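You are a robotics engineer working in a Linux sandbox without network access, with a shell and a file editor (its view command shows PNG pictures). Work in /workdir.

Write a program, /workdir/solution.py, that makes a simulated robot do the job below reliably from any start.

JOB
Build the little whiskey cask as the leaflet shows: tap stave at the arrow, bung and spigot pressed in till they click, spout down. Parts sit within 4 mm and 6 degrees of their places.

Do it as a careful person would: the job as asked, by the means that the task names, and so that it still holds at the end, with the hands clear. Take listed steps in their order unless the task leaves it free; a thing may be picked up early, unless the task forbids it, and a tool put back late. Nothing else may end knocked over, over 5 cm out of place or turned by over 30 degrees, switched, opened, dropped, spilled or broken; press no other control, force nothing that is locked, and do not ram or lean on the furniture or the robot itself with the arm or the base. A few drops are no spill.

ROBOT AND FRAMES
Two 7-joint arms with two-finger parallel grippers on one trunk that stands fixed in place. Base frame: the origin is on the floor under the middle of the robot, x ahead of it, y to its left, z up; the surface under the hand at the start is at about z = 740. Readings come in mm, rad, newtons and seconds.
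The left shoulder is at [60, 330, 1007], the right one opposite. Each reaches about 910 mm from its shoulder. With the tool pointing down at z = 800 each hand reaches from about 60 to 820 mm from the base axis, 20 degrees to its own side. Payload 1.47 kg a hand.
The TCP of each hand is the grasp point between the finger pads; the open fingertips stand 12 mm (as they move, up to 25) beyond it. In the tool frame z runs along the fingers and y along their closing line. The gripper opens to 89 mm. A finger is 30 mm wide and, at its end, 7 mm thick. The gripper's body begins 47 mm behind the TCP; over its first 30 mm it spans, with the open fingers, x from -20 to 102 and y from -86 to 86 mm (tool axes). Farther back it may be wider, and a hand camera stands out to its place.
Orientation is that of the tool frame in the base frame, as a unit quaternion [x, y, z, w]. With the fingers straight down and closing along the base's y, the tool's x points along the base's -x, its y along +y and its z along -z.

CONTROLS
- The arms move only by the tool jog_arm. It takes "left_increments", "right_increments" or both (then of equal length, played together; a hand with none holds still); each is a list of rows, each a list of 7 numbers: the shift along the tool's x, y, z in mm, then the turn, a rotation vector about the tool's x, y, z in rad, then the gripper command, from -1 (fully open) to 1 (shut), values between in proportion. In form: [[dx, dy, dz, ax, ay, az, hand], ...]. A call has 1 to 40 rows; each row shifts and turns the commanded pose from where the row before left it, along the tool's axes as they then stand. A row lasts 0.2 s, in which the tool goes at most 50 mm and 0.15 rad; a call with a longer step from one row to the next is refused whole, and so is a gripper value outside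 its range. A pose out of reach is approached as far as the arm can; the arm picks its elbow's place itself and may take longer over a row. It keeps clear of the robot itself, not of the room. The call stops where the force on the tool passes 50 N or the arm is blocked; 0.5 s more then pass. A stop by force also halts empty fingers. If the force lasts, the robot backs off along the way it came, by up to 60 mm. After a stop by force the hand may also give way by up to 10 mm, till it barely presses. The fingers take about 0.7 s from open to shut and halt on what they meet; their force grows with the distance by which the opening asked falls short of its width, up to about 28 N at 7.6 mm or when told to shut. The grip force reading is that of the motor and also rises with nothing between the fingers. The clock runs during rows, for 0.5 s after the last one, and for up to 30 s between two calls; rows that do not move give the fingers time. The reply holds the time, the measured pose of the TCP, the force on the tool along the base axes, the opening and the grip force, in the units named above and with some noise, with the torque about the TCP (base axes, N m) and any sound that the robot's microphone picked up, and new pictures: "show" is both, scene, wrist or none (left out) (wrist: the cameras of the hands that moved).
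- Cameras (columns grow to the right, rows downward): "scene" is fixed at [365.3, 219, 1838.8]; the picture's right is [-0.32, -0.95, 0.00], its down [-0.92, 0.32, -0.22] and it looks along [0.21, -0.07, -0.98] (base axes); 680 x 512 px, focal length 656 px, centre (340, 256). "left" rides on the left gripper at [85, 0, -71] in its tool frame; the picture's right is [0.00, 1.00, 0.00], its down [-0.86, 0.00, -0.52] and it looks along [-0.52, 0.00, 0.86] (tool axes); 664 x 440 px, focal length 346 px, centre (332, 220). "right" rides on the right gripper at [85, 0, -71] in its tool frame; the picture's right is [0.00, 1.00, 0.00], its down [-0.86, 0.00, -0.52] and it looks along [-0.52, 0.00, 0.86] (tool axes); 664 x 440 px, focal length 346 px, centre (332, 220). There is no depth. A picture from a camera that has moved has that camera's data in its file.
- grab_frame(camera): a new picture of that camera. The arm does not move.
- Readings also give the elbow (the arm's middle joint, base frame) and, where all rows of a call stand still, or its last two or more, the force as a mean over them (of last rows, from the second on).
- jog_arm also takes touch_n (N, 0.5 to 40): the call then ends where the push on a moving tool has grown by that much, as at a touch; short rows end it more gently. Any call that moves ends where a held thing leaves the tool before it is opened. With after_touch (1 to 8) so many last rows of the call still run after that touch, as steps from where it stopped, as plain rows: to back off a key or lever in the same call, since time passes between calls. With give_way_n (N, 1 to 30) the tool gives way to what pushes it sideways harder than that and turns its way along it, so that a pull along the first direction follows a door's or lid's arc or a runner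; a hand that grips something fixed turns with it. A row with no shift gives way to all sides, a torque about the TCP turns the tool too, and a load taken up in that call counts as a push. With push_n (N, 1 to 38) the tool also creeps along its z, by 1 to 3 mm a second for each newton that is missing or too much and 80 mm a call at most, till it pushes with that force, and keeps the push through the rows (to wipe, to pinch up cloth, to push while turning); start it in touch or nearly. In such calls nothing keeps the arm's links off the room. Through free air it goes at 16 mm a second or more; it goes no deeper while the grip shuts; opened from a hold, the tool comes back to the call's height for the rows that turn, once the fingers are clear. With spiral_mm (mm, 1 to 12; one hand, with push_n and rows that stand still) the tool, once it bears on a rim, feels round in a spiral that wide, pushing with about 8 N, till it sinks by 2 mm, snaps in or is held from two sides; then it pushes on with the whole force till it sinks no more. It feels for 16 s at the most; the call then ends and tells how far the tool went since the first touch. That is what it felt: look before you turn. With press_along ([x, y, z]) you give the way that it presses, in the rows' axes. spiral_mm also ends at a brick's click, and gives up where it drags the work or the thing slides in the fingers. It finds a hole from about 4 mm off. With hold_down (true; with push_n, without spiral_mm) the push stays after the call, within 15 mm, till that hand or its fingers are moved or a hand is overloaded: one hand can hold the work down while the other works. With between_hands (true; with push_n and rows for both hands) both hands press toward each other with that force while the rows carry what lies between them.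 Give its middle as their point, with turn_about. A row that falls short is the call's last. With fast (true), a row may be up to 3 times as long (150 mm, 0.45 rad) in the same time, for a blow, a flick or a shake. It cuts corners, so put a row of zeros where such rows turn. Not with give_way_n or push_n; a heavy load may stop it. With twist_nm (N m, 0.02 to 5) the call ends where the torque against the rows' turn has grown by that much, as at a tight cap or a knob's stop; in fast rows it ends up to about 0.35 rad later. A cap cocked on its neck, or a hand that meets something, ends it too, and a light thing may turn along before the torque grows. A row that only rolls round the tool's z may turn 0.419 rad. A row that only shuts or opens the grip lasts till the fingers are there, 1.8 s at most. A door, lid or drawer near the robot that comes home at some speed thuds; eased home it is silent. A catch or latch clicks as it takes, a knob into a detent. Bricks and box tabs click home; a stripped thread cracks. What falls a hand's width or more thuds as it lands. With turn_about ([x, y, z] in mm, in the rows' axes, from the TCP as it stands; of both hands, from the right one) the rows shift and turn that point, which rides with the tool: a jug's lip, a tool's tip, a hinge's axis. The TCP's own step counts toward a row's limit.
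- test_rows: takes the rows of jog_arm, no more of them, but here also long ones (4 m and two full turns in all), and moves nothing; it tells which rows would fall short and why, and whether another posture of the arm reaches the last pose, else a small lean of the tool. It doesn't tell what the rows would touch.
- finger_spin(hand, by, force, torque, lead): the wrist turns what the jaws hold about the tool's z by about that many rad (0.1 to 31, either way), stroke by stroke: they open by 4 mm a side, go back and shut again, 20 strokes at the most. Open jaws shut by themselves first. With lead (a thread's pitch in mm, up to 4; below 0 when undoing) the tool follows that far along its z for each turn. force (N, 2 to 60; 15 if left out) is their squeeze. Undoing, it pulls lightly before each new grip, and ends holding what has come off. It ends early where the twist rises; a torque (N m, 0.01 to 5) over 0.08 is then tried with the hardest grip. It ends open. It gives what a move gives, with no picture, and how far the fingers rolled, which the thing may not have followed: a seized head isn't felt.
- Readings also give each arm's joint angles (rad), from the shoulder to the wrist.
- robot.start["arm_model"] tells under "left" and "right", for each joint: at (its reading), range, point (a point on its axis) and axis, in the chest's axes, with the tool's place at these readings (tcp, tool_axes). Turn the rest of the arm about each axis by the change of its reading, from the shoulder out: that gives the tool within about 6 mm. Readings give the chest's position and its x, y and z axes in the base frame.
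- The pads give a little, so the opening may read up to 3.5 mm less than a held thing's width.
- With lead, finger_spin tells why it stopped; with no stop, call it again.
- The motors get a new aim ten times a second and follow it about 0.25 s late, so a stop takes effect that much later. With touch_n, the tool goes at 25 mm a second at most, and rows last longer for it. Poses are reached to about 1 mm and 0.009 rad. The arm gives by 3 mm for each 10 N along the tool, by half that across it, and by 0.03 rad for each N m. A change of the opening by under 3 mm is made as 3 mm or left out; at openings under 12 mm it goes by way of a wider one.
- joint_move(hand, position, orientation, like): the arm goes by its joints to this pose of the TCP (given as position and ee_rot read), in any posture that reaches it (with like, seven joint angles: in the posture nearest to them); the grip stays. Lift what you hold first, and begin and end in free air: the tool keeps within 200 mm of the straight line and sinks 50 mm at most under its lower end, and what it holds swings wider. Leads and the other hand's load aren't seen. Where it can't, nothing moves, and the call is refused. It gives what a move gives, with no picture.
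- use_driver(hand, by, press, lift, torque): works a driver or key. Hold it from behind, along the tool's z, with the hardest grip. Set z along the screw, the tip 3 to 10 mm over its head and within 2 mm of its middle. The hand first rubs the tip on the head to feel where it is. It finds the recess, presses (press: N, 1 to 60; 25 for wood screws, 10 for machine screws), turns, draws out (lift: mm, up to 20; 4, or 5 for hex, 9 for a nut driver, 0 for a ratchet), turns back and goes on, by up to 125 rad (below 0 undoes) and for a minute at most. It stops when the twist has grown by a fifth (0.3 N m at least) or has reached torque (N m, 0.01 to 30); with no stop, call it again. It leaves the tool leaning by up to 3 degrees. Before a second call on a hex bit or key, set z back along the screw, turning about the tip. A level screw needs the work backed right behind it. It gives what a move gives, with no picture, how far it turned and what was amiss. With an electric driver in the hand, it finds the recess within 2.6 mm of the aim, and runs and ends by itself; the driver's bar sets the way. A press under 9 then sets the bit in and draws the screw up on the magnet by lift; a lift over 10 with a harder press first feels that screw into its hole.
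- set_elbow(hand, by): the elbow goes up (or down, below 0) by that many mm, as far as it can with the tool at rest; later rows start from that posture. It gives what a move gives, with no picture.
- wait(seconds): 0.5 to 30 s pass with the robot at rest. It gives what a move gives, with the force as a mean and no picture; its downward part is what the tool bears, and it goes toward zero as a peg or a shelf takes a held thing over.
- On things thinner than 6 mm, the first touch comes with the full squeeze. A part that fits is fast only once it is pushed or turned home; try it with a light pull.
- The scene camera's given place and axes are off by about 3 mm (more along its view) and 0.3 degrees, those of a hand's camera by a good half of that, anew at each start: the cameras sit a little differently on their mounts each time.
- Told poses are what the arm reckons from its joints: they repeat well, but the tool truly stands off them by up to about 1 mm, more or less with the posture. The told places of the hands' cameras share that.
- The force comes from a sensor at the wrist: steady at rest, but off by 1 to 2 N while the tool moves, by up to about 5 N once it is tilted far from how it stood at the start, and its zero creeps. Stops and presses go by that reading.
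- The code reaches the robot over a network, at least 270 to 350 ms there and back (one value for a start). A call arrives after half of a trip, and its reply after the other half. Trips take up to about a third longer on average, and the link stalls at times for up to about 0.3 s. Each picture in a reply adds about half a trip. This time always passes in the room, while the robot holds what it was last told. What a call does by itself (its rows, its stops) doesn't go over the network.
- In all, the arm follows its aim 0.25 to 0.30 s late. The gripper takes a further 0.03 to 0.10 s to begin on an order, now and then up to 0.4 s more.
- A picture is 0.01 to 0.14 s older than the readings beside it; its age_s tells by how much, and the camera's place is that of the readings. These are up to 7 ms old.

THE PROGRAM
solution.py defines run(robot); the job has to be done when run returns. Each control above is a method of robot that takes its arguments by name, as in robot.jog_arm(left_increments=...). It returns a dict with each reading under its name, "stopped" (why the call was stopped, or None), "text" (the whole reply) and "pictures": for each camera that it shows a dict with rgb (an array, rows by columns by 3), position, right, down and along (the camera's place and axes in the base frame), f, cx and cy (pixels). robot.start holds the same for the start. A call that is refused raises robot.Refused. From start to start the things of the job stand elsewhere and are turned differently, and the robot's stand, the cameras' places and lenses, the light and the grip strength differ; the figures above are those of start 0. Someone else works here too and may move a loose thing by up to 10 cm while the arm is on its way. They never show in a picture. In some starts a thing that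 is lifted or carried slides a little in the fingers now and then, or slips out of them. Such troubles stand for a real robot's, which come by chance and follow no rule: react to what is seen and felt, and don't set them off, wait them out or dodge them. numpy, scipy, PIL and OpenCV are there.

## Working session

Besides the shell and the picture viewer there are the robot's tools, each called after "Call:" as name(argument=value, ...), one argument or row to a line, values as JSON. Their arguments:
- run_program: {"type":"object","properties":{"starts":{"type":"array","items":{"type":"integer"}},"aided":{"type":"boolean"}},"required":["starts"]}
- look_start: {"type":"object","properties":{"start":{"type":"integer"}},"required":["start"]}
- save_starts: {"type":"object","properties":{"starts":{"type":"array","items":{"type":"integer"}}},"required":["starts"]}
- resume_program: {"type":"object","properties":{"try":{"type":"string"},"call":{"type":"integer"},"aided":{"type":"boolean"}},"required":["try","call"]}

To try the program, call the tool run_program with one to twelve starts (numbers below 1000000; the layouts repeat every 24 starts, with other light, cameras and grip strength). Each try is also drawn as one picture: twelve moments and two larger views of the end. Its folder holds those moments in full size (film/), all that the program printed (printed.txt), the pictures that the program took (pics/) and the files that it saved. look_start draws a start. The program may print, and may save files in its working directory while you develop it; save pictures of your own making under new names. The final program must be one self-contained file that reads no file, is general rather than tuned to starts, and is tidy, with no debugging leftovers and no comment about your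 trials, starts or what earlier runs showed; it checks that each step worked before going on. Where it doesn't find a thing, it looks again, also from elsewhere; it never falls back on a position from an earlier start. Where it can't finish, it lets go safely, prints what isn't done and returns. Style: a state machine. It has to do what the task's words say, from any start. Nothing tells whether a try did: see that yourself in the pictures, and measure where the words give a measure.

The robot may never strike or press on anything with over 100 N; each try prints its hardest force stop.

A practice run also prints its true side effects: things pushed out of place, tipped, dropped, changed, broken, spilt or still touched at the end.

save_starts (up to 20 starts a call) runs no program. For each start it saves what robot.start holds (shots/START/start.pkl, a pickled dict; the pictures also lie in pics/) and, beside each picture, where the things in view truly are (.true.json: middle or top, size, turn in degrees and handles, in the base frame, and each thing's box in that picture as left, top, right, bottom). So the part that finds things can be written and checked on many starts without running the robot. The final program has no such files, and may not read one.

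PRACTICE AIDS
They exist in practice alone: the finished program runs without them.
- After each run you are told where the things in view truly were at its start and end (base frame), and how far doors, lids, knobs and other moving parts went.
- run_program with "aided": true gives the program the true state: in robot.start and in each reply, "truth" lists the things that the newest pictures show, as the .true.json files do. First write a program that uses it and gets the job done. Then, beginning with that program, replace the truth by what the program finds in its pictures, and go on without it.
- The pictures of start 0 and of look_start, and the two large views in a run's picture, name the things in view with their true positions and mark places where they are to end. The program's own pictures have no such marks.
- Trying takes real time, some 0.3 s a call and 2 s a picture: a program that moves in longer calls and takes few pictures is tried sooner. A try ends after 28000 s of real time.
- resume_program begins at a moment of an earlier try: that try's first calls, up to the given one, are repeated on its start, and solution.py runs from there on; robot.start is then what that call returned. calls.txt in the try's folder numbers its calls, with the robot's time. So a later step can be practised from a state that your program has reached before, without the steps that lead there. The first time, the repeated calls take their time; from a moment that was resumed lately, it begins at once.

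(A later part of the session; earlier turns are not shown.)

```bash
cd /workdir/tmp; sleep 120; cat dryA.txt dryB.txt | sed -E 's/ !([0-9])\.[0-9]//g; s/ ~[0-7]\.[0-9]//g; s/\.[0-9]//g' | cut -c1-330
```

```text
 0 D1 P1 ~9 Rho!1 Rho!1 Rho!1 Rhe!2 bu~6 bu!3 sp~3 sp!2 89s 426 calls
 1 ~8 [choose: no oak stave can be taken [([695, 360, 754], 94)]] - - - Rho!1 Rho!1 Rho!1 Rhe!2 bu!2 sp~4 sp!2 78s 277 calls
 2 ~8 Rho!1 Rho!1 Rho!1 Rhe!1 bu~7 bu!3 sp~3 sp!2 122s 440 calls
 3 ~13 D0 - Rho!1 Rho!1 Rhe!2 bu~7 bu!3 sp~4 sp!2 69s 429 calls
 4 - Rho!1 Rho!1 Rho!1 Rhe!1 Rbu~6 bu!3 sp~3 sp!2 115s 396 calls
 5 ~9 - Rho!1 Rho!1 Rho!1 Rhe!1 sp~4 [choose: no bung can be taken [([779, 73, 756], 89)]] sp!2 [set_spigot: the right hand can't get at the cask ] 92s 366 calls
 6 ~9 ~16 P1 Rho!1 Rho!1 Rho!1 Rhe!2 bu!5 sp~5 sp!2 106s 434 calls
 7 - ~8 ~9 ~9 ~9 ~12 Rho!1 Rho!1 Rho!1 Rhe!2 bu~6 bu!4 sp!3 163s 459 calls
 8 ~8 ~8 Rho!1 Rho!1 Rho!1 Rhe!1 Rbu!4 sp~4 sp!2 83s 419 calls
 9 - - - - Rho!1 Rho!1 Rho!1 Rhe!2 Rbu~12 bu!3 sp~3 sp!2 43s 277 calls
10 ~8 ~8 P0 ~11 Rho!1 Rho!1 Rho!1 Rhe!3 sp~3 [choose: no bung can be taken [([728, 19, 755], 179)]] sp!2 89s 404 calls
11 ~11 [choose: no iron hoop can be taken [([573, 156, 761], 15)]] Rho!2 Rho!1 Rhe!2 bu!4 sp!2 46s 348 calls
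12 ~8 ~14 ~14 P0 ~10 Rho!1 Rho!1 Rho!1 Rhe!2 bu!3 sp~4 sp!2 122s 463 calls
13 ~8 ~8 ~11 Rho!1 Rho!1 Rho!1 Rhe!1 Rbu!3 sp~3 sp!2 117s 451 calls
14 bu~10 D0 ~9 P0 - Rho!1 Rho!1 Rho!1 Rhe!2 bu!3 sp~5 sp!2 96s 404 calls
15 ~9 ~10 Rho!1 Rho!1 Rho!1 Rhe!2 bu~5 bu!3 sp~3 sp!1 54s 386 calls
16 ~8 ~8 ~11 D0 Rho!1 Rho!1 Rho!1 Rhe!2 - sp!2 90s 433 calls
17 P0 Rho!1 Rho!1 Rho!1 Rhe!2 Rbu!4 sp~4 sp!2 94s 390 calls
18 ~8 D0 ~11 D2 ~8 - Rho!1 Rho!3 Rho!1 Rhe!1 bu!5 sp!2 78s 428 calls
19 ~9 - Rho!1 Rho!1 Rho!1 Rhe!1 - sp~3 sp!2 64s 362 calls
20 P0 ~9 D1 ~12 - - Rho!1 Rho!1 Rho!1 Rhe!2 bu~6 bu!3 sp~3 sp!1 75s 369 calls
21 ~8 ~9 ~10 - Rho!1 Rho!1 Rho!1 Rhe!1 bu~9 bu!3 sp!2 78s 401 calls
22 ~8 ~8 Rho!1 Rho!1 Rho!1 Rhe!1 bu!2 sp~7 sp!2 74s 434 calls
23 ~8 ~8 ~10 D0 ~9 - Rho!1 Rho!2 Rho!1 Rhe!2 bu~6 bu!3 sp~3 sp!3 106s 452 calls
```

```bash
cd /workdir; wc -l src/*.py dev/*.py; ls tmp | head -80; free -m
```

```text
   105 src/00_head.py
   111 src/10_shapes.py
   237 src/20_view.py
   353 src/30_find.py
   230 src/40_arm.py
   289 src/50_move.py
   368 src/60_grasp.py
   299 src/70_bench.py
   180 src/75_plan.py
   427 src/80_job.py
    73 dev/base0.py
     7 dev/build.py
   146 dev/debug.py
     5 dev/exp.py
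    42 dev/exp1.py
    31 dev/kin0.py
  2903 total
_all.py
a.png
b.png
col.py
data.py
dry.out
dry.py
dry.sh
dryA.txt
dryB.txt
dump
e1.py
e2.py
e3.py
e4.py
e5.py
e6.py
ed.py
fg.py
fl.py
frk.py
fs.py
fsp.py
fst.py
inh.py
k.py
k0.pkl
k1.pkl
k10.pkl
k11.pkl
k12.pkl
k13.pkl
k14.pkl
k15.pkl
k16.pkl
k17.pkl
k18.pkl
k19.pkl
k2.pkl
k20.pkl
k21.pkl
k22.pkl
k23.pkl
k3.pkl
k4.pkl
k5.pkl
k6.pkl
k7.pkl
k8.pkl
k9.pkl
lf0.pkl
lf1.pkl
lf10.pkl
lf11.pkl
lf12.pkl
lf13.pkl
lf14.pkl
lf15.pkl
lf16.pkl
lf17.pkl
lf18.pkl
lf19.pkl
lf2.pkl
lf20.pkl
lf21.pkl
lf22.pkl
lf23.pkl
lf3.pkl
lf4.pkl
lf5.pkl
lf6.pkl
lf7.pkl
lf8.pkl
lf9.pkl
lg.sh
lib.py
m0.png
m12.png
m16.png
m4.png
               total        used        free      shared  buff/cache   available
Mem:            3984         301        3758          13          97        3682
Swap:              0           0           0
```

```bash
cd /workdir; cat src/00_head.py src/10_shapes.py src/40_arm.py
```

```text
"""Builds the little whiskey cask: staves, hoops, head, bung and spigot, in the leaflet's order.

Lengths are in mm, angles in rad, poses are 4 x 4 matrices in the robot's base frame.
"""
import functools
import heapq
import itertools

import cv2
import numpy as np
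from scipy import ndimage
from scipy.linalg import block_diag
from scipy.spatial import cKDTree
from scipy.spatial.transform import Rotation

TABLE = 740.0
X, Y, Z = np.eye(3)
SAME = np.eye(4)


# ---------------------------------------------------------------- geometry

def unit(v):
    v = np.asarray(v, float)
    return v / (np.linalg.norm(v, axis=-1, keepdims=True) + 1e-12)


def norm(v):
    return np.linalg.norm(v, axis=-1)


def rad(degrees):
    return np.radians(degrees)


def about(axis, angle):
    """Rotation matrices about the x (0), y (1) or z (2) axis."""
    angle = np.asarray(angle, float)
    m = np.zeros(angle.shape + (3, 3))
    i, j = (axis + 1) % 3, (axis + 2) % 3
    m[..., axis, axis] = 1
    m[..., i, i] = m[..., j, j] = np.cos(angle)
    m[..., j, i] = np.sin(angle)
    m[..., i, j] = -np.sin(angle)
    return m


def pose(p=(0, 0, 0), r=None):
    t = np.eye(4)
    t[:3, 3] = p
    if r is not None:
        t[:3, :3] = r
    return t


def turn(axis, angle):
    return pose(r=about(axis, angle))


def frame(z, x):
    """The rotation with this z axis, and its x axis as near to x as can be."""
    z = unit(z)
    x = unit(x - z * np.sum(x * z, axis=-1, keepdims=True))
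    return np.stack([x, np.cross(z, x), z], axis=-1)


def inv(t):
    return pose(-t[:3, :3].T @ t[:3, 3], t[:3, :3].T)


def apply(t, points):
    return np.asarray(points, float) @ t[:3, :3].T + t[:3, 3]


def shifted(t, by):
    return pose(t[:3, 3] + by, t[:3, :3])


def nudged(t, step):
    """The pose shifted by step[:3] and turned about its own origin by step[3:], in base axes."""
    return pose(t[:3, 3] + step[:3], Rotation.from_rotvec(step[3:]).as_matrix() @ t[:3, :3])


def offset(a, b):
    """The step that nudges pose a into pose b."""
    return np.r_[b[:3, 3] - a[:3, 3], Rotation.from_matrix(b[:3, :3] @ a[:3, :3].T).as_rotvec()]


def apart(a, b):
    """Distance and angle between two poses."""
    step = offset(a, b)
    return norm(step[:3]), norm(step[3:])


def heading(angle):
    return np.stack([np.cos(angle), np.sin(angle), np.zeros_like(angle)], axis=-1)


def bearing(v):
    return np.arctan2(v[..., 1], v[..., 0])


def grid(*axes):
    return np.stack(np.meshgrid(*axes, indexing="ij"), axis=-1).reshape(-1, len(axes)).astype(float)


# ---------------------------------------------------------------- shapes of the parts

class Shape:
    """A surface of stacked outlines, with sample points on the edges that can show in a picture."""

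    def __init__(self, *solids, spacing=5.0):
        edges, quads = [], []
        for rings in solids:
            rings = np.asarray(rings, float)
            caps = np.broadcast_to(rings[[0, -1]].mean(1, keepdims=True), rings[[0, -1]].shape)
            hollow = np.allclose(rings[0], rings[-1])
            full = np.concatenate([rings[-2:-1], rings] if hollow else [caps[:1], rings, caps[1:]])
            ahead = np.roll(full, -1, axis=1)
            quad = np.stack([full[:-1], ahead[:-1], ahead[1:], full[1:]], axis=2)
            normal = unit(np.cross(quad[:, :, 2] - quad[:, :, 0], quad[:, :, 3] - quad[:, :, 1]))
            middle = quad.mean(2)
            quads.append(quad[int(hollow):].reshape(-1, 4, 3))
            for i, j in np.ndindex(len(full) - 2, full.shape[1]):
                edges.append((full[i + 1, j], ahead[i + 1, j], normal[i, j], normal[i + 1, j], middle[i + 1, j]))
                if hollow or i < len(full) - 3:
                    edges.append((full[i + 1, j], full[i + 2, j], normal[i + 1, j - 1], normal[i + 1, j],
                                  middle[i + 1, j]))
        a, b, n1, n2, beside = np.array(edges).transpose(1, 0, 2)
        bent = np.sum(n1 * n2, axis=1) < 0.9999
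        count = np.maximum(1, np.round(norm(b - a) / spacing)).astype(int) * bent
        k = np.repeat(np.arange(len(a)), count)
        share = np.concatenate([(np.arange(n) + 0.5) / max(n, 1) for n in count])
        self.points = a[k] + (b - a)[k] * share[:, None]
        self.tangents = unit(b - a)[k]
        self.weights = np.minimum(1, norm(b - a)[k] / count[k] / spacing)
        self.normals = np.stack([n1[k], n2[k]])
        self.sharp = np.sum(n1 * n2, axis=1)[k] < 0.75
        self.convex = np.sum((beside - a) * n1, axis=1)[k] < 0
        self.quads = np.concatenate(quads)
        self.corners = np.unique(self.quads.reshape(-1, 3).round(2), axis=0)

    def placed(self, t):
        return apply(t, self.quads)


def block(x, y, z):
    return [[(x[0], y[0], h), (x[1], y[0], h), (x[1], y[1], h), (x[0], y[1], h)] for h in z]


def rounded(x, y, z, r):
    """A block with edges of radius r."""
    quarter = np.linspace(0, np.pi / 2, 4)
    around = heading((quarter + np.arange(4)[:, None] * np.pi / 2).ravel())
    core = np.repeat([(x[1] - r, y[1] - r, 0), (x[0] + r, y[1] - r, 0), (x[0] + r, y[0] + r, 0), (x[1] - r, y[0] + r, 0)], 4, 0)
    slopes = np.maximum(quarter, 0.15)
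    levels = [(np.sin(a), z[0] + r - r * np.cos(a)) for a in slopes]
    levels += [(np.sin(a), z[1] - r + r * np.cos(a)) for a in slopes[::-1]]
    return np.array([core + around * r * out + Z * height for out, height in levels])


def lathe(profile, sides=32):
    """A round solid from (radius, height) pairs; a profile that closes on itself makes a ring."""
    around = heading((np.arange(sides) + 0.5) * 2 * np.pi / sides)
    return np.array([around * radius + Z * height for radius, height in profile])


def stave_rings():
    """A stave about its middle: x across it, y out of the cask, z from its foot to its top."""
    profile = [(0, 11.7), (17.4, 12.1), (50.4, 17), (69.3, 17.2), (69.3, 14.8), (89.8, 14.2), (89.8, 11.9),
               (111, 11.2), (111, 9.4), (125, 8.4)]
    arc = heading(np.pi / 2 + np.linspace(-1, 1, 5) * np.pi / 8)
    inner = [(-17.4, APOTHEM, 0), (17.4, APOTHEM, 0)]
    return np.array([np.r_[inner, arc * (APOTHEM + thick)] + (0, -APOTHEM - 8.5, z - 62.5) for z, thick in profile])


def socket(x, y):
    return np.array(block((x - 11, x + 11), (y - 26, y + 26), (6, 21)) + block((x - 7.3, x + 7.3), (y - 22.3, y + 22.3), (21, 6)))


def hoop_rings(radius, sides=40):
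    return lathe([(radius, 0), (radius, 12.6), (radius - 2.5, 12.6), (radius - 2.5, 0), (radius, 0)], sides)


def ring(radius, height, count):
    return heading(np.arange(count) * 2 * np.pi / count) * radius + Z * height


APOTHEM = 42.0
GROOVE_FLOOR, RIM = 24.0, 42.0
BOSS = pose((0, 11.5, -19.3), frame(Y, Z))  # the face of the tap stave's boss, z pointing out of it
STAVE = Shape(stave_rings(), spacing=4)
TAP_STAVE = Shape(stave_rings(), apply(BOSS, lathe([(11, -5), (11, 0), (6.8, 0), (4.9, -2)], 16)), spacing=4)

# The stand about the middle of its ring, x toward the arrow.
STAND = Shape(block((-69, 94), (-69, 69), (0, 11)),
              lathe([(59.7, 11), (59.7, 41.4), (57.3, 41.4), (55.3, 39.4), (55.3, GROOVE_FLOOR)], 40),
              lathe([(45.9, GROOVE_FLOOR), (45.9, 41.6)], 8))
SOCKETS = [(x, y) for x in (-80, 0, 80) for y in (-72, 0, 72) if (x, y) != (80, -72)]
RACK = Shape(block((-100, 100), (-106, 106), (0, 6)), *(socket(x, y) for x, y in SOCKETS), spacing=7)
HOLDER = Shape(block((-29.5, 29.5), (-49.5, 49.5), (0, 5)), lathe([(13.9, 5), (13.9, 22), (8.5, 22), (8.5, 5)], 20) - 28 * Y,
               block((-21, 7.5), (15.5, 19.3), (5, 27)), block((-21, 7.5), (30.4, 34.2), (5, 27)), spacing=4)
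HEAD = Shape(lathe([(40, 0), (41, 8), (52.4, 8), (52.4, 14), (15.9, 14), (15.9, 28.3), (8.6, 28.3), (7.8, 26.5), (7.8, 0), (40, 0)]),
             spacing=4)
# The bung about its shoulder, cap up; the spigot about the root of its shank, which points along x.
BUNG = Shape(lathe([(5.9, -14), (7.6, -10), (7.6, 0), (11.7, 0), (11.7, 13.2), (9, 15)], 16), spacing=2.5)
SPIGOT = Shape(rounded((-27, 0), (-7.8, 7.8), (-7.6, 7.6), 2), rounded((-26.3, -4.5), (-3, 3), (14, 21.5), 2),
               apply(turn(1, np.pi / 2), lathe([(4.4, 0), (4.4, 15.5), (3.2, 17.4)], 12)),
               lathe([(2.5, 7.6), (2.5, 14)], 10) - 15.4 * X, lathe([(4.3, -23), (4.3, -7.6)], 10) - 21.4 * X, spacing=2.5)
LEAFLET = Shape([block((-96, -95), (-210, 210), [4])[0], block((54, 55), (-210, 210), [262])[0]], spacing=10)
# The ends of the open fingers in the tool's frame: a pad and a plate on each side.
FINGERS = Shape(*(block((-half, half), span, (-27, tip - 1)) + block((1 - half, half - 1), span, [tip])
                  for half, inner, outer, tip in ((14.5, 44.35, 46.55, 11.15), (15.5, 46.55, 51.7, 11.7))
                  for span in ((inner, outer), (-outer, -inner))), spacing=2.5)


# ---------------------------------------------------------------- the arm's geometry

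UPPER_ARM, FOREARM, WRIST = np.array([[52.5, 0, 293], [-77.5, 0, 342.5], [-76, 0, 246.8]])
LOWEST = np.array([-3.054, -2.024, -3.054, 0.4, -3.054, -1.658, -3.054])
HIGHEST = np.array([3.054, 2.059, 3.054, 3.159, 3.054, 3.106, 3.054])
HALF_TURN = about(2, np.pi)
CAMERA = pose((85, 0, -71), frame((-0.5175, 0, 0.8557), Y))
WIDE = 89.0


class Chain:
    """Forward and inverse kinematics of one arm, in the joint readings' own signs."""

    def __init__(self, side, reading):
        self.signs = np.array([-1, 1, -1, 1, -1, 1, -1]) if side == "left" else np.ones(7)
        self.shoulder = np.array(reading["chest position"], float) + (60, 330 if side == "left" else -330, 0)

    def links(self, q):
        """The seven joints' frames and the places of elbow, wrist and TCP."""
        q = np.asarray(q) * self.signs
        frames = list(itertools.accumulate((about(2 - k % 2, q[..., k]) for k in range(7)), np.matmul))
        elbow = self.shoulder + frames[2] @ UPPER_ARM
        wrist = elbow + frames[3] @ FOREARM
        return frames, elbow, wrist, wrist + frames[5] @ WRIST

    def tool(self, q):
        frames, _, _, tcp = self.links(q)
        return pose(tcp, frames[6] @ HALF_TURN)

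    def balls(self, q, hand=False):
        """Centres and radii of balls that cover the arm from the elbow to the back of the gripper, or with the hand."""
        frames, elbow, wrist, tcp = self.links(q)
        bend = elbow + frames[3] @ (FOREARM * (1, 0, 0.3))
        flange = tcp - 165 * frames[5][..., 2]
        knuckle = tcp - 255 * frames[5][..., 2]
        centres = [self.shoulder + (elbow - self.shoulder) * 0.7, elbow, (elbow + bend) / 2, knuckle, (knuckle + flange) / 2, flange]
        centres += [bend + (wrist - bend) * k / 4 for k in range(5)] + [tcp - 60 * frames[5][..., 2]] * hand
        return np.stack(centres, axis=-2), np.array([75, 80, 75, 56, 50, 48, 68, 64, 68, 74, 72.0] + [118] * hand)

    def follow(self, q, t):
        """The posture that the least motion from q gives for a nearby tool pose, or None."""
        for _ in range(6):
            frames, elbow, wrist, tcp = self.links(q)
            miss = offset(pose(tcp, frames[6] @ HALF_TURN), t) * (1, 1, 1, 300, 300, 300)
            if norm(miss) < 0.5:
                return q if self.leeway(q) > 0.06 else None
            axes = np.array([f[:, 2 - k % 2] for k, f in enumerate(frames)]) * self.signs[:, None]
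            slope = np.c_[np.cross(axes, tcp - np.array([self.shoulder] * 3 + [elbow, wrist, wrist, tcp])), 300 * axes]
            q = q + slope @ np.linalg.solve(slope.T @ slope + 25 * np.eye(6), miss)
        return None

    def leeway(self, q):
        return np.minimum(q - LOWEST, HIGHEST - q).min(-1)

    def slack(self, t):
        """By how much the arm could reach farther than to the tool poses."""
        way = t[..., :3, 3] - WRIST[2] * t[..., :3, 2] - self.shoulder
        along = np.sum(way * t[..., :3, 2], axis=-1)
        aside = norm(way - along[..., None] * t[..., :3, 2])
        return norm(UPPER_ARM) + norm(FOREARM) - np.hypot(along, aside + WRIST[0])

    def postures(self, t):
        """The postures that put the tool at t, the handiest first, and how awkward each is."""
        roll = np.linspace(-2.95, 2.95, 150)
        hand = t[:3, :3] @ HALF_TURN @ about(2, -roll)
        reach = t[:3, 3] - self.shoulder - hand @ WRIST
        upper, fore = norm(UPPER_ARM), norm(FOREARM)
        cosine = (norm(reach) ** 2 - upper ** 2 - fore ** 2) / (2 * upper * fore)
        k = np.abs(cosine) < 1
        roll, hand, way, bend = roll[k], hand[k], unit(reach[k]), 0.3998 + np.arccos(cosine[k])
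        local = unit(about(1, -bend) @ UPPER_ARM + FOREARM)
        pivot = hand[:, :, 1]
        side = way - pivot * np.sum(way * pivot, axis=1, keepdims=True)
        along = local[:, 2:] / (norm(side)[:, None] + 1e-9)
        found = []
        for branch in (1, -1):
            z = along * unit(side) + branch * np.sqrt(np.clip(1 - along ** 2, 0, 1)) * np.cross(pivot, unit(side))
            x = (way - local[:, 2:] * z) / local[:, :1]
            lower = np.stack([x, np.cross(z, x), z], axis=-1)
            top, end = lower @ about(1, -bend), lower.transpose(0, 2, 1) @ hand
            for s in (1, -1):
                found.append(np.stack([np.arctan2(s * top[:, 1, 2], s * top[:, 0, 2]), s * np.arccos(np.clip(top[:, 2, 2], -1, 1)),
                                       np.arctan2(s * top[:, 2, 1], -s * top[:, 2, 0]), bend, np.arctan2(-end[:, 0, 1], end[:, 1, 1]),
                                       np.arctan2(-end[:, 2, 0], end[:, 2, 2]), roll], axis=1)[np.abs(along[:, 0]) < 1])
        q = np.concatenate(found) * self.signs
        q = q[(self.leeway(q) > 0.12) & (np.abs(q[:, 0]) < 2.0) & (np.abs(q[:, 2]) < 2.0)]
        cost = self.awkwardness(q)
        order = np.argsort(cost)
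        return q[order], cost[order]

    def awkwardness(self, q):
        """Twisted arms, low elbows, joints near their ends and a nearly straight wrist all count."""
        elbow = self.links(q)[1]
        return (0.3 * q[..., 2] ** 2 + 0.3 * q[..., 4] ** 2 + np.clip(1200 - elbow[..., 2], 0, None) / 150
                + 8 * np.clip(0.4 - self.leeway(q), 0, None) + 3 * np.clip(0.45 - np.abs(q[..., 5]), 0, None)
                + 0.1 * np.abs(q[..., 6]))


def fingertip(width):
    """How far the fingertips stand beyond the TCP."""
    return np.sqrt(57 ** 2 - (width / 2 - 8.3) ** 2) - 32


def both_sides(boxes):
    boxes = np.array(boxes, float)
    return np.concatenate([boxes, np.sort(boxes * np.array([1, -1, 1])[:, None], axis=2)]).transpose(0, 2, 1)


def finger_boxes(width, closed=None):
    """Low and high corners of boxes round the fingers, all the way from one opening to a smaller one."""
    closed = width if closed is None else closed
    inner, outer, tip, back = closed / 2, width / 2, fingertip(closed), fingertip(width)
    return both_sides([[(-15.6, 15.6), (inner, outer + 7), (back - 40, tip)],
                       [(-8, 8), (inner + 2, outer + 13), (back - 45, tip - 9)],
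                       [(-12, 12), (inner + 1, outer + 18), (back - 57, tip - 37)]])


def body_boxes(width):
    """The same for the fingers' links, the gripper's body and the camera."""
    tip, span = fingertip(width), 51.5 + 0.39 * width
    links = both_sides([[(-16, 16), (width / 2, (span + width / 2 + 18) / 2), (-90, tip - 52)],
                        [(-16, 16), (width / 2, span), (-95, -27 - 0.33 * width)]])
    return np.concatenate([links, np.array([[(-26, 26), (-51, 51), (-95, -47)], [(-38, 38), (-51, 51), (-155, -85)],
                                            [(-57, -30), (-18, 18), (-119, -79)], [(68, 112), (-17, 17), (-102, -62)],
                                            [(30, 85), (-10, 10), (-130, -80)]]).transpose(0, 2, 1)])


def box_quads(boxes):
    rings = np.array([block(*box.T) for box in boxes])
    ahead = np.roll(rings, -1, axis=2)
    sides = np.stack([rings[:, 0], ahead[:, 0], ahead[:, 1], rings[:, 1]], axis=2)
    return np.concatenate([sides.reshape(-1, 4, 3), rings[:, 1], rings[:, 0, ::-1]])


def box_distance(boxes, t, points, within):
    """The least distance, up to within, of points (3, n) from boxes in the frame t; below 0 inside."""
    local = t[:3, :3].T @ (points - t[:3, 3:])
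    inside = (local > boxes[:, 0].min(0)[:, None] - within) & (local < boxes[:, 1].max(0)[:, None] + within)
    local = local[:, inside[0] & inside[1] & inside[2]]
    out = np.abs(local[:, None] - boxes.mean(1).T[..., None]) - (boxes[:, 1] - boxes[:, 0]).T[..., None] / 2
    most = np.maximum(np.maximum(out[0], out[1]), out[2])
    near = most < within
    return np.min(norm(np.maximum(out[:, near], 0).T) + np.minimum(most[near], 0), initial=within)


class Room:
    """Everything that a hand, its load and its arm have to keep clear of: the bench, things, points and balls."""

    def __init__(self, things, points, balls):
        self.things, self.points, self.balls = things, points, balls
        self.tree = cKDTree(np.concatenate([points] + [thing.dots for thing in things]), balanced_tree=False)
        self.patches = {}

    def fine(self):
        return np.concatenate([self.points] + [thing.skin for thing in self.things]).T.copy()

    def patch(self, point, radius, fine=False):
        """The points (3, n) within the radius of a point, and some more."""
        centre, radius = np.round(point / 40) * 40, np.ceil(radius / 20) * 20 + 35
        key = (*centre, radius, fine)
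        if key not in self.patches:
            if len(self.patches) > 300:
                self.patches.clear()
            self.patches[key] = (self.fine[:, np.square(self.fine - centre[:, None]).sum(0) < radius ** 2] if fine else
                                 self.tree.data[self.tree.query_ball_point(centre, radius)].T.copy())
        return self.patches[key]

    def distance(self, boxes, t, within, fine=False, floor=TABLE):
        middle, half = boxes.mean(1), (boxes[:, 1] - boxes[:, 0]) / 2
        centres, radii = self.balls
        out = np.maximum(0, np.abs(apply(inv(t), centres)[:, None] - middle) - half)
        least = min(within, (norm(out).min(1) - radii).min(), (apply(t, middle)[:, 2] - half @ np.abs(t[2, :3])).min() - floor)
        low, high = boxes[:, 0].min(0), boxes[:, 1].max(0)
        points = self.patch(apply(t, (low + high) / 2), norm(high - low) / 2 + within, fine)
        return min(least, box_distance(boxes, t, points, max(least, 0.0)))

    def fingers(self, t, width, closed=None, within=6.0):
        """The fingers' clearance; they may brush the bench."""
        return self.distance(finger_boxes(width, closed), t, within, fine=True, floor=TABLE - 1.5)

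    def body(self, t, width, within=25.0):
        return self.distance(body_boxes(width), t, within) - 2

    def arm(self, chain, q):
        centres, radii = chain.balls(q)
        least = np.minimum(self.tree.query(centres, distance_upper_bound=130)[0], centres[..., 2] - TABLE)
        least = np.minimum(least, (norm(centres[..., None, :] - self.balls[0]) - self.balls[1]).min(-1))
        return (least - radii).min(-1)

    def load(self, t, held, within=25.0):
        return self.distance(held.kind.box[None], t @ held.pose, within) if held else within

    def sight(self, eye, target):
        """Whether nothing stands in the line of sight, short of the target itself."""
        ray = target + unit(eye - target) * np.arange(35, norm(eye - target), 6)[:, None]
        return (self.tree.query(ray, distance_upper_bound=8)[0].min() > 7
                and (norm(ray[:, None] - self.balls[0]) > self.balls[1]).all())

    def whole(self, chain, q, width, held):
        """The clearance of arm, hand and load in a posture, up to 23 mm."""
        t = chain.tool(q)
        return min(self.arm(chain, q), self.body(t, width), self.load(t, held), self.distance(finger_boxes(width), t, 25.0))

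    def relief(self):
        """How high things stand over the bench, in cells of 2 mm."""
        heights = np.zeros((750, 750), np.float32)
        cells = np.clip(np.round((self.fine[:2] + [[0], [750]]) / 2).astype(int), 0, 749)
        np.maximum.at(heights, tuple(cells), self.fine[2] - TABLE)
        return cv2.morphologyEx(heights, cv2.MORPH_CLOSE, np.ones((5, 5), np.uint8))

    def buried(self, points):
        """How far the points lie under the tops of the things there."""
        cells = np.clip(np.round((points[..., :2] + (0, 750)) / 2).astype(int), 0, 749)
        return self.relief[cells[..., 0], cells[..., 1]] + TABLE - points[..., 2]


def line(a, b, stride=45.0, swing=0.14):
    """Poses in even steps on the straight way from a to b, without a."""
    step = offset(a, b)
    count = int(np.ceil(max(norm(step[:3]) / stride, norm(step[3:]) / swing, 1e-6)))
    return [nudged(a, step * k / count) for k in range(1, count + 1)]


def backed(t, by):
    """The tool drawn back along its own axis."""
    return t @ pose(-by * Z)
```

```bash
cd /workdir; cat src/50_move.py
```

```text
# ---------------------------------------------------------------- moving an arm

class Trouble(Exception):
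    """A step didn't work out; the job goes on by looking again."""


class Arm:
    """One arm: its readings, its camera, what it holds, and its moves."""

    def __init__(self, robot, side, reading):
        self.robot, self.side, self.reading = robot, side, reading
        self.chain = Chain(side, reading)
        self.camera = inv(self.tool) @ camera_pose(reading["pictures"][side])
        self.mount = np.eye(4)  # the camera's true pose in its told frame
        self.post = None  # the same, trued up on the stand, for as long as the arm stays still to watch
        self.aim, self.landings = self.tool, 2  # the commanded pose, and how many free moves bear it out
        self.trail = []  # the poses that lead back into free air
        self.opening = WIDE
        self.held = None  # a Thing with its pose in the tool's frame
        self.held_width = 0.0
        self.clicked = False
        self.failures = []  # tool poses at which taking hold went wrong
        self.other = None

    @property
    def tool(self):
        return pose(self.reading[self.side + "_position"], Rotation.from_quat(self.reading[self.side + "_ee_rot"]).as_matrix())

    @property
    def q(self):
        return np.array(self.reading[self.side + "_joint angles"], float)

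    @property
    def width(self):
        return float(np.clip(self.reading[self.side + "_width"], 0, WIDE))

    @property
    def force(self):
        return np.array(self.reading[self.side + "_force"], float)

    @property
    def holds(self):
        return self.held is not None and self.width > 0.45 * self.held_width - 1

    @property
    def load(self):
        """What it holds, in the base frame."""
        return Thing(self.held.kind, self.tool @ self.held.pose, self.held.score)

    def boxes(self):
        return np.concatenate([finger_boxes(self.width), body_boxes(self.width)])

    def shuns(self, t):
        """What it costs to try again much as before."""
        return 3.0 * sum(np.dot(apart(t, failed), (1, 60)) < 25 for failed in self.failures)

    def crowded(self, postures):
        """Whether the other arm is in the way of the postures."""
        (mine, radii), (theirs, more) = self.chain.balls(np.array(postures), True), self.other.chain.balls(self.other.q, True)
        return (norm(mine[..., None, :] - theirs) - radii[:, None] - more).min() < 15

    def call(self, control, **arguments):
        try:
            reply = getattr(self.robot, control)(**arguments)
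        except self.robot.Refused as refusal:
            raise Trouble(f"{control} was refused: {refusal}")
        self.reading.update({name: value for name, value in reply.items() if name != "pictures"})
        self.clicked |= any(sound in str(reply.get("heard")) for sound in ("click", "snap"))
        self.post = None
        return reply

    def check_hold(self):
        if self.held is not None and not self.holds:
            raise Trouble(f"the {self.held.kind.name} slipped out of the {self.side} hand")

    def snap(self):
        """A new view from the hand's camera, with both hands and the other arm screened off."""
        picture = self.robot.grab_frame(camera=self.side)["pictures"][self.side]
        tool = camera_pose(picture) @ inv(self.camera)
        self.reading[self.side + "_position"] = tool[:3, 3]
        self.reading[self.side + "_ee_rot"] = Rotation.from_matrix(tool[:3, :3]).as_quat()
        centres, radii = self.other.chain.balls(self.other.q)
        cubes = centres[:, None] + 0.8 * radii[:, None, None] * np.array([[-1], [1]])
        screens = [apply(self.tool, box_quads(self.boxes()[:11])), box_quads(cubes), apply(self.other.tool, box_quads(self.other.boxes()))]
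        return View(picture, self.mount if self.post is None else self.post, screens)

    def jog(self, poses, **options):
        """Plays the poses as rows; gives the reason of a stop, or None."""
        grip = float(np.clip(1 - 2 * self.opening / WIDE, -1, 1))
        for first in range(0, len(poses), 40):
            some = poses[first:first + 40]
            steps = [inv(a) @ b for a, b in zip([self.aim] + some, some)]
            rows = [[*step[:3, 3].tolist(), *Rotation.from_matrix(step[:3, :3]).as_rotvec().tolist(), grip] for step in steps]
            stopped = self.call("jog_arm", **{self.side + "_increments": rows}, **options)["stopped"]
            # Each move lands a little off at random, so the commanded pose is reckoned and only eased toward the reading.
            self.landings = 0 if stopped or "push_n" in options else self.landings + 1
            self.aim = nudged(some[-1], offset(some[-1], self.tool) * max(0.3, 1 / (self.landings + 1)))
            self.check_hold()
            if stopped:
                return stopped
        return None

    def move(self, goal, stride=40.0, exact=False):
        """Straight to the goal through free air."""
        self.trail.append(self.tool)
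        stopped = self.jog(line(self.aim, goal, stride))
        for _ in range(2 * exact):
            if not stopped and 0.9 < np.dot(apart(self.tool, goal), (1, 100)) < 15:
                stopped = self.jog([goal])
        if stopped or np.dot(apart(self.tool, goal), (1, 100)) > 15:
            self.aim = self.tool
            raise Trouble(f"the {self.side} hand didn't get there: {stopped or 'out of reach'}")

    def feel(self, goal, touch=5.0, stride=3.0):
        """Slowly toward the goal till something pushes back; gives how much of the way is left."""
        start = self.tool
        self.trail.append(start)
        self.jog(line(self.aim, goal, stride, 0.03), touch_n=touch)
        return float((goal - self.tool)[:3, 3] @ unit((goal - start)[:3, 3]))

    def press(self, way, force, poses=None, **options):
        """Plays the poses, or stands still, while pushing along a direction with so many newtons."""
        self.jog(poses or [self.aim] * 4, push_n=force, press_along=(way @ self.aim[:3, :3]).tolist(), **options)

    def shove(self, way, most):
        """Pushes ever harder along a direction, by so many mm at the most; gives whether that brought a click."""
        start, rest = self.tool, self.force
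        self.trail.append(start)
        for _ in range(32):
            if self.jog([shifted(self.aim, 2 * way)]) or self.clicked:
                break
            if (rest - self.force) @ way > 42 or (self.tool - start)[:3, 3] @ way > most:
                break
        for _ in range(8):
            if (rest - self.force) @ way > 3:
                self.jog([shifted(self.aim, -0.4 * ((rest - self.force) @ way) * way)])
        self.aim = self.tool
        return self.clicked

    def grip(self, opening):
        self.opening = float(np.clip(opening, 0, WIDE))
        self.jog([self.aim])

    def retreat(self):
        """Back the way it came, into free air."""
        way, self.trail = [self.aim] + self.trail[::-1], []
        self.jog([t for a, b in zip(way, way[1:]) for t in line(a, b, 12)])

    def glides(self, room, goal):
        """The posture in which a straight move to the goal ends, if that move is clear."""
        q, path = self.q, [self.q]
        for t in line(self.tool, goal, 20, 0.1):
            q = self.chain.follow(q, t)
            if q is None or np.abs(q - path[-1]).max() > 0.25:
                return None
            path.append(q)
        return q if self.clear(room, path) else None

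    def clear(self, room, path):
        """Whether a row of postures keeps its distance, which may be small only near its ends."""
        width = max(self.width, self.opening)
        first, last = (room.whole(self.chain, q, width, self.held) for q in (path[0], path[-1]))
        return all(room.whole(self.chain, path[k], width, self.held) > min(18, first - 1 + 3 * k, last - 1 + 3 * (len(path) - 1 - k))
                   for k in sorted(range(len(path)), key=lambda k: (k % 4, abs(2 * k - len(path)))))

    def sweep(self, a, b):
        """Postures on the joints' straight way from a to b."""
        count = int(np.abs(b - a) @ (700, 700, 450, 550, 300, 380, 130) / 45) + 3
        return np.linspace(a, b, count)

    def raised(self, q, by):
        t = self.chain.tool(q)
        inward = unit((self.chain.shoulder - t[:3, 3]) * (1, 1, 0)) * 0.4 * by * (q[3] < 1.3)
        for step in line(t, shifted(t, by * Z + inward), 25):
            q = self.chain.follow(q, step) if q is not None else None
        return q

    def route(self, room, goal):
        """Postures to pass through on a clear way to the goal posture."""
        start, random = self.q, np.random.default_rng(0)
        ends = [[q for q in (end, self.raised(end, 70), self.raised(end, 150)) if q is not None] for end in (start, goal)]
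        middle = (ends[0][-1] + ends[1][-1]) / 2
        vias = [middle * (1, 1, 0.5, 1, 0.5, 1, 1) - (0, lift, 0, 0, 0, 0, 0) + random.normal(size=7) * spread
                for lift, spread in [(0.25, 0), (0.5, 0), (0.8, 0)] + [(0.4, 0.35)] * 30]
        vias = [q for q in vias if self.chain.leeway(q) > 0.2]
        known = {}

        def passable(a, b):
            key = a.tobytes() + b.tobytes()
            if key not in known:
                known[key] = a is b or self.clear(room, self.sweep(a, b))
            return known[key]

        for via in [None] + vias:
            if via is not None and room.whole(self.chain, via, self.opening, self.held) < 20:
                continue
            for a, b in itertools.product(*ends):
                way = [start, a] + ([] if via is None else [via]) + [b, goal]
                if all(passable(*leg) for leg in zip(way, way[1:])):
                    return [q for before, q in zip(way, way[1:]) if q is not before]
        raise Trouble(f"no clear way for the {self.side} arm")

    def swing(self, goal, halvings=4):
        """By the joints to a posture; in halves where the tool would stray far from the straight line, or finds no way."""
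        t, path = self.chain.tool(goal), self.chain.links(np.linspace(self.q, goal, 13))[3]
        try:
            if norm(path - np.linspace(path[0], path[-1], 13)).max() > 150 or path[:, 2].min() < path[[0, -1], 2].min() - 35:
                raise Trouble(f"the {self.side} hand would swing too wide")
            stopped = self.call("joint_move", hand=self.side, position=t[:3, 3].tolist(),
                                orientation=Rotation.from_matrix(t[:3, :3]).as_quat().tolist(), like=goal.tolist())["stopped"]
        except Trouble:
            if not halvings:
                raise
            self.swing((self.q + goal) / 2, halvings - 1)
            return self.swing(goal, halvings - 1)
        self.aim, self.landings = (self.tool, 0) if stopped else (nudged(t, offset(t, self.tool) / 2), 1)
        self.check_hold()
        if stopped:
            raise Trouble(f"the {self.side} arm was stopped: {stopped}")

    def travel(self, room, goal):
        """To a posture, or one much like it, clear of the room."""
        t, self.trail = self.chain.tool(goal), []
        glide = self.glides(room, t) if apart(self.tool, t)[1] < 1.2 else None
        if glide is not None and np.abs(glide - goal).max() < 0.45:
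            self.move(t)
            self.trail = []
            if np.abs(self.q - goal).max() < 0.7:
                return
        try:
            way = self.route(room, goal)
        except Trouble:
            self.escape(room)
            way = self.route(room, goal)
        for q in way:
            self.swing(q)

    def escape(self, room):
        """The short straight move that wins most distance from what is round the hand."""
        width, back = max(self.width, self.opening), -self.tool[:3, 2]
        inward = unit((self.chain.shoulder - self.tool[:3, 3]) * (1, 1, 0))
        best, most = None, -np.inf
        for way, by in itertools.product((back, Z, unit(Z + inward), inward), (30, 60, 100)):
            path, goal = [self.q], shifted(self.tool, by * way)
            for t in line(self.tool, goal, 10):
                path.append(None if path[-1] is None else self.chain.follow(path[-1], t))
            if path[-1] is not None:
                gaps = [room.whole(self.chain, q, width, self.held) for q in path]
                if min(gaps) > min(gaps[0] - 1.5, 6) and min(gaps) + gaps[-1] + by / 100 > most:
                    best, most = goal, min(gaps) + gaps[-1] + by / 100
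        if best is not None:
            self.move(best, stride=15)
            self.trail = []

    def posture(self, room, t, onward=(), near=0.15):
        """The handiest clear posture for a tool pose from which the onward poses can be reached, and its cost."""
        if self.chain.slack(np.array([t, *onward])).min() < 1:
            return None, np.inf
        postures, costs = self.chain.postures(t)
        if not len(postures):
            return None, np.inf
        costs = costs + near * np.abs(postures - self.q).max(1)
        k = np.argsort(costs)[:60]
        gaps = room.arm(self.chain, postures[k])
        costs = costs[k] + np.clip(30 - gaps, 0, None) / 15 + 1e3 * (gaps < 8)
        for j in np.argsort(costs)[:9:4]:
            q = postures[k[j]] if costs[j] < 1e3 else None
            for a, b in zip([t, *onward], onward):
                for step in line(a, b, 30):
                    q = self.chain.follow(q, step) if q is not None else None
                if q is not None and room.arm(self.chain, q) < 8:
                    q = None
            if q is not None:
                return postures[k[j]], costs[j]
        return None, np.inf

    def viewpoint(self, room, hiders, target, eyes):
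        """The handiest clear posture that has the camera look at the target from one of the eyes (place, cost)."""
        best, least = None, np.inf
        for eye, extra in sorted(eyes, key=lambda option: option[1]):
            if extra < least and hiders.sight(eye, target):
                for roll in np.arange(12) * np.pi / 6:
                    t = pose(eye, frame(target - eye, np.cross(Z, target - eye) + 1e-3 * Y) @ about(2, roll)) @ inv(CAMERA)
                    q, cost = self.posture(room, t, near=0.5)
                    if cost + extra < least and room.whole(self.chain, q, self.opening, self.held) > 15:
                        best, least = q, cost + extra
        return best
```

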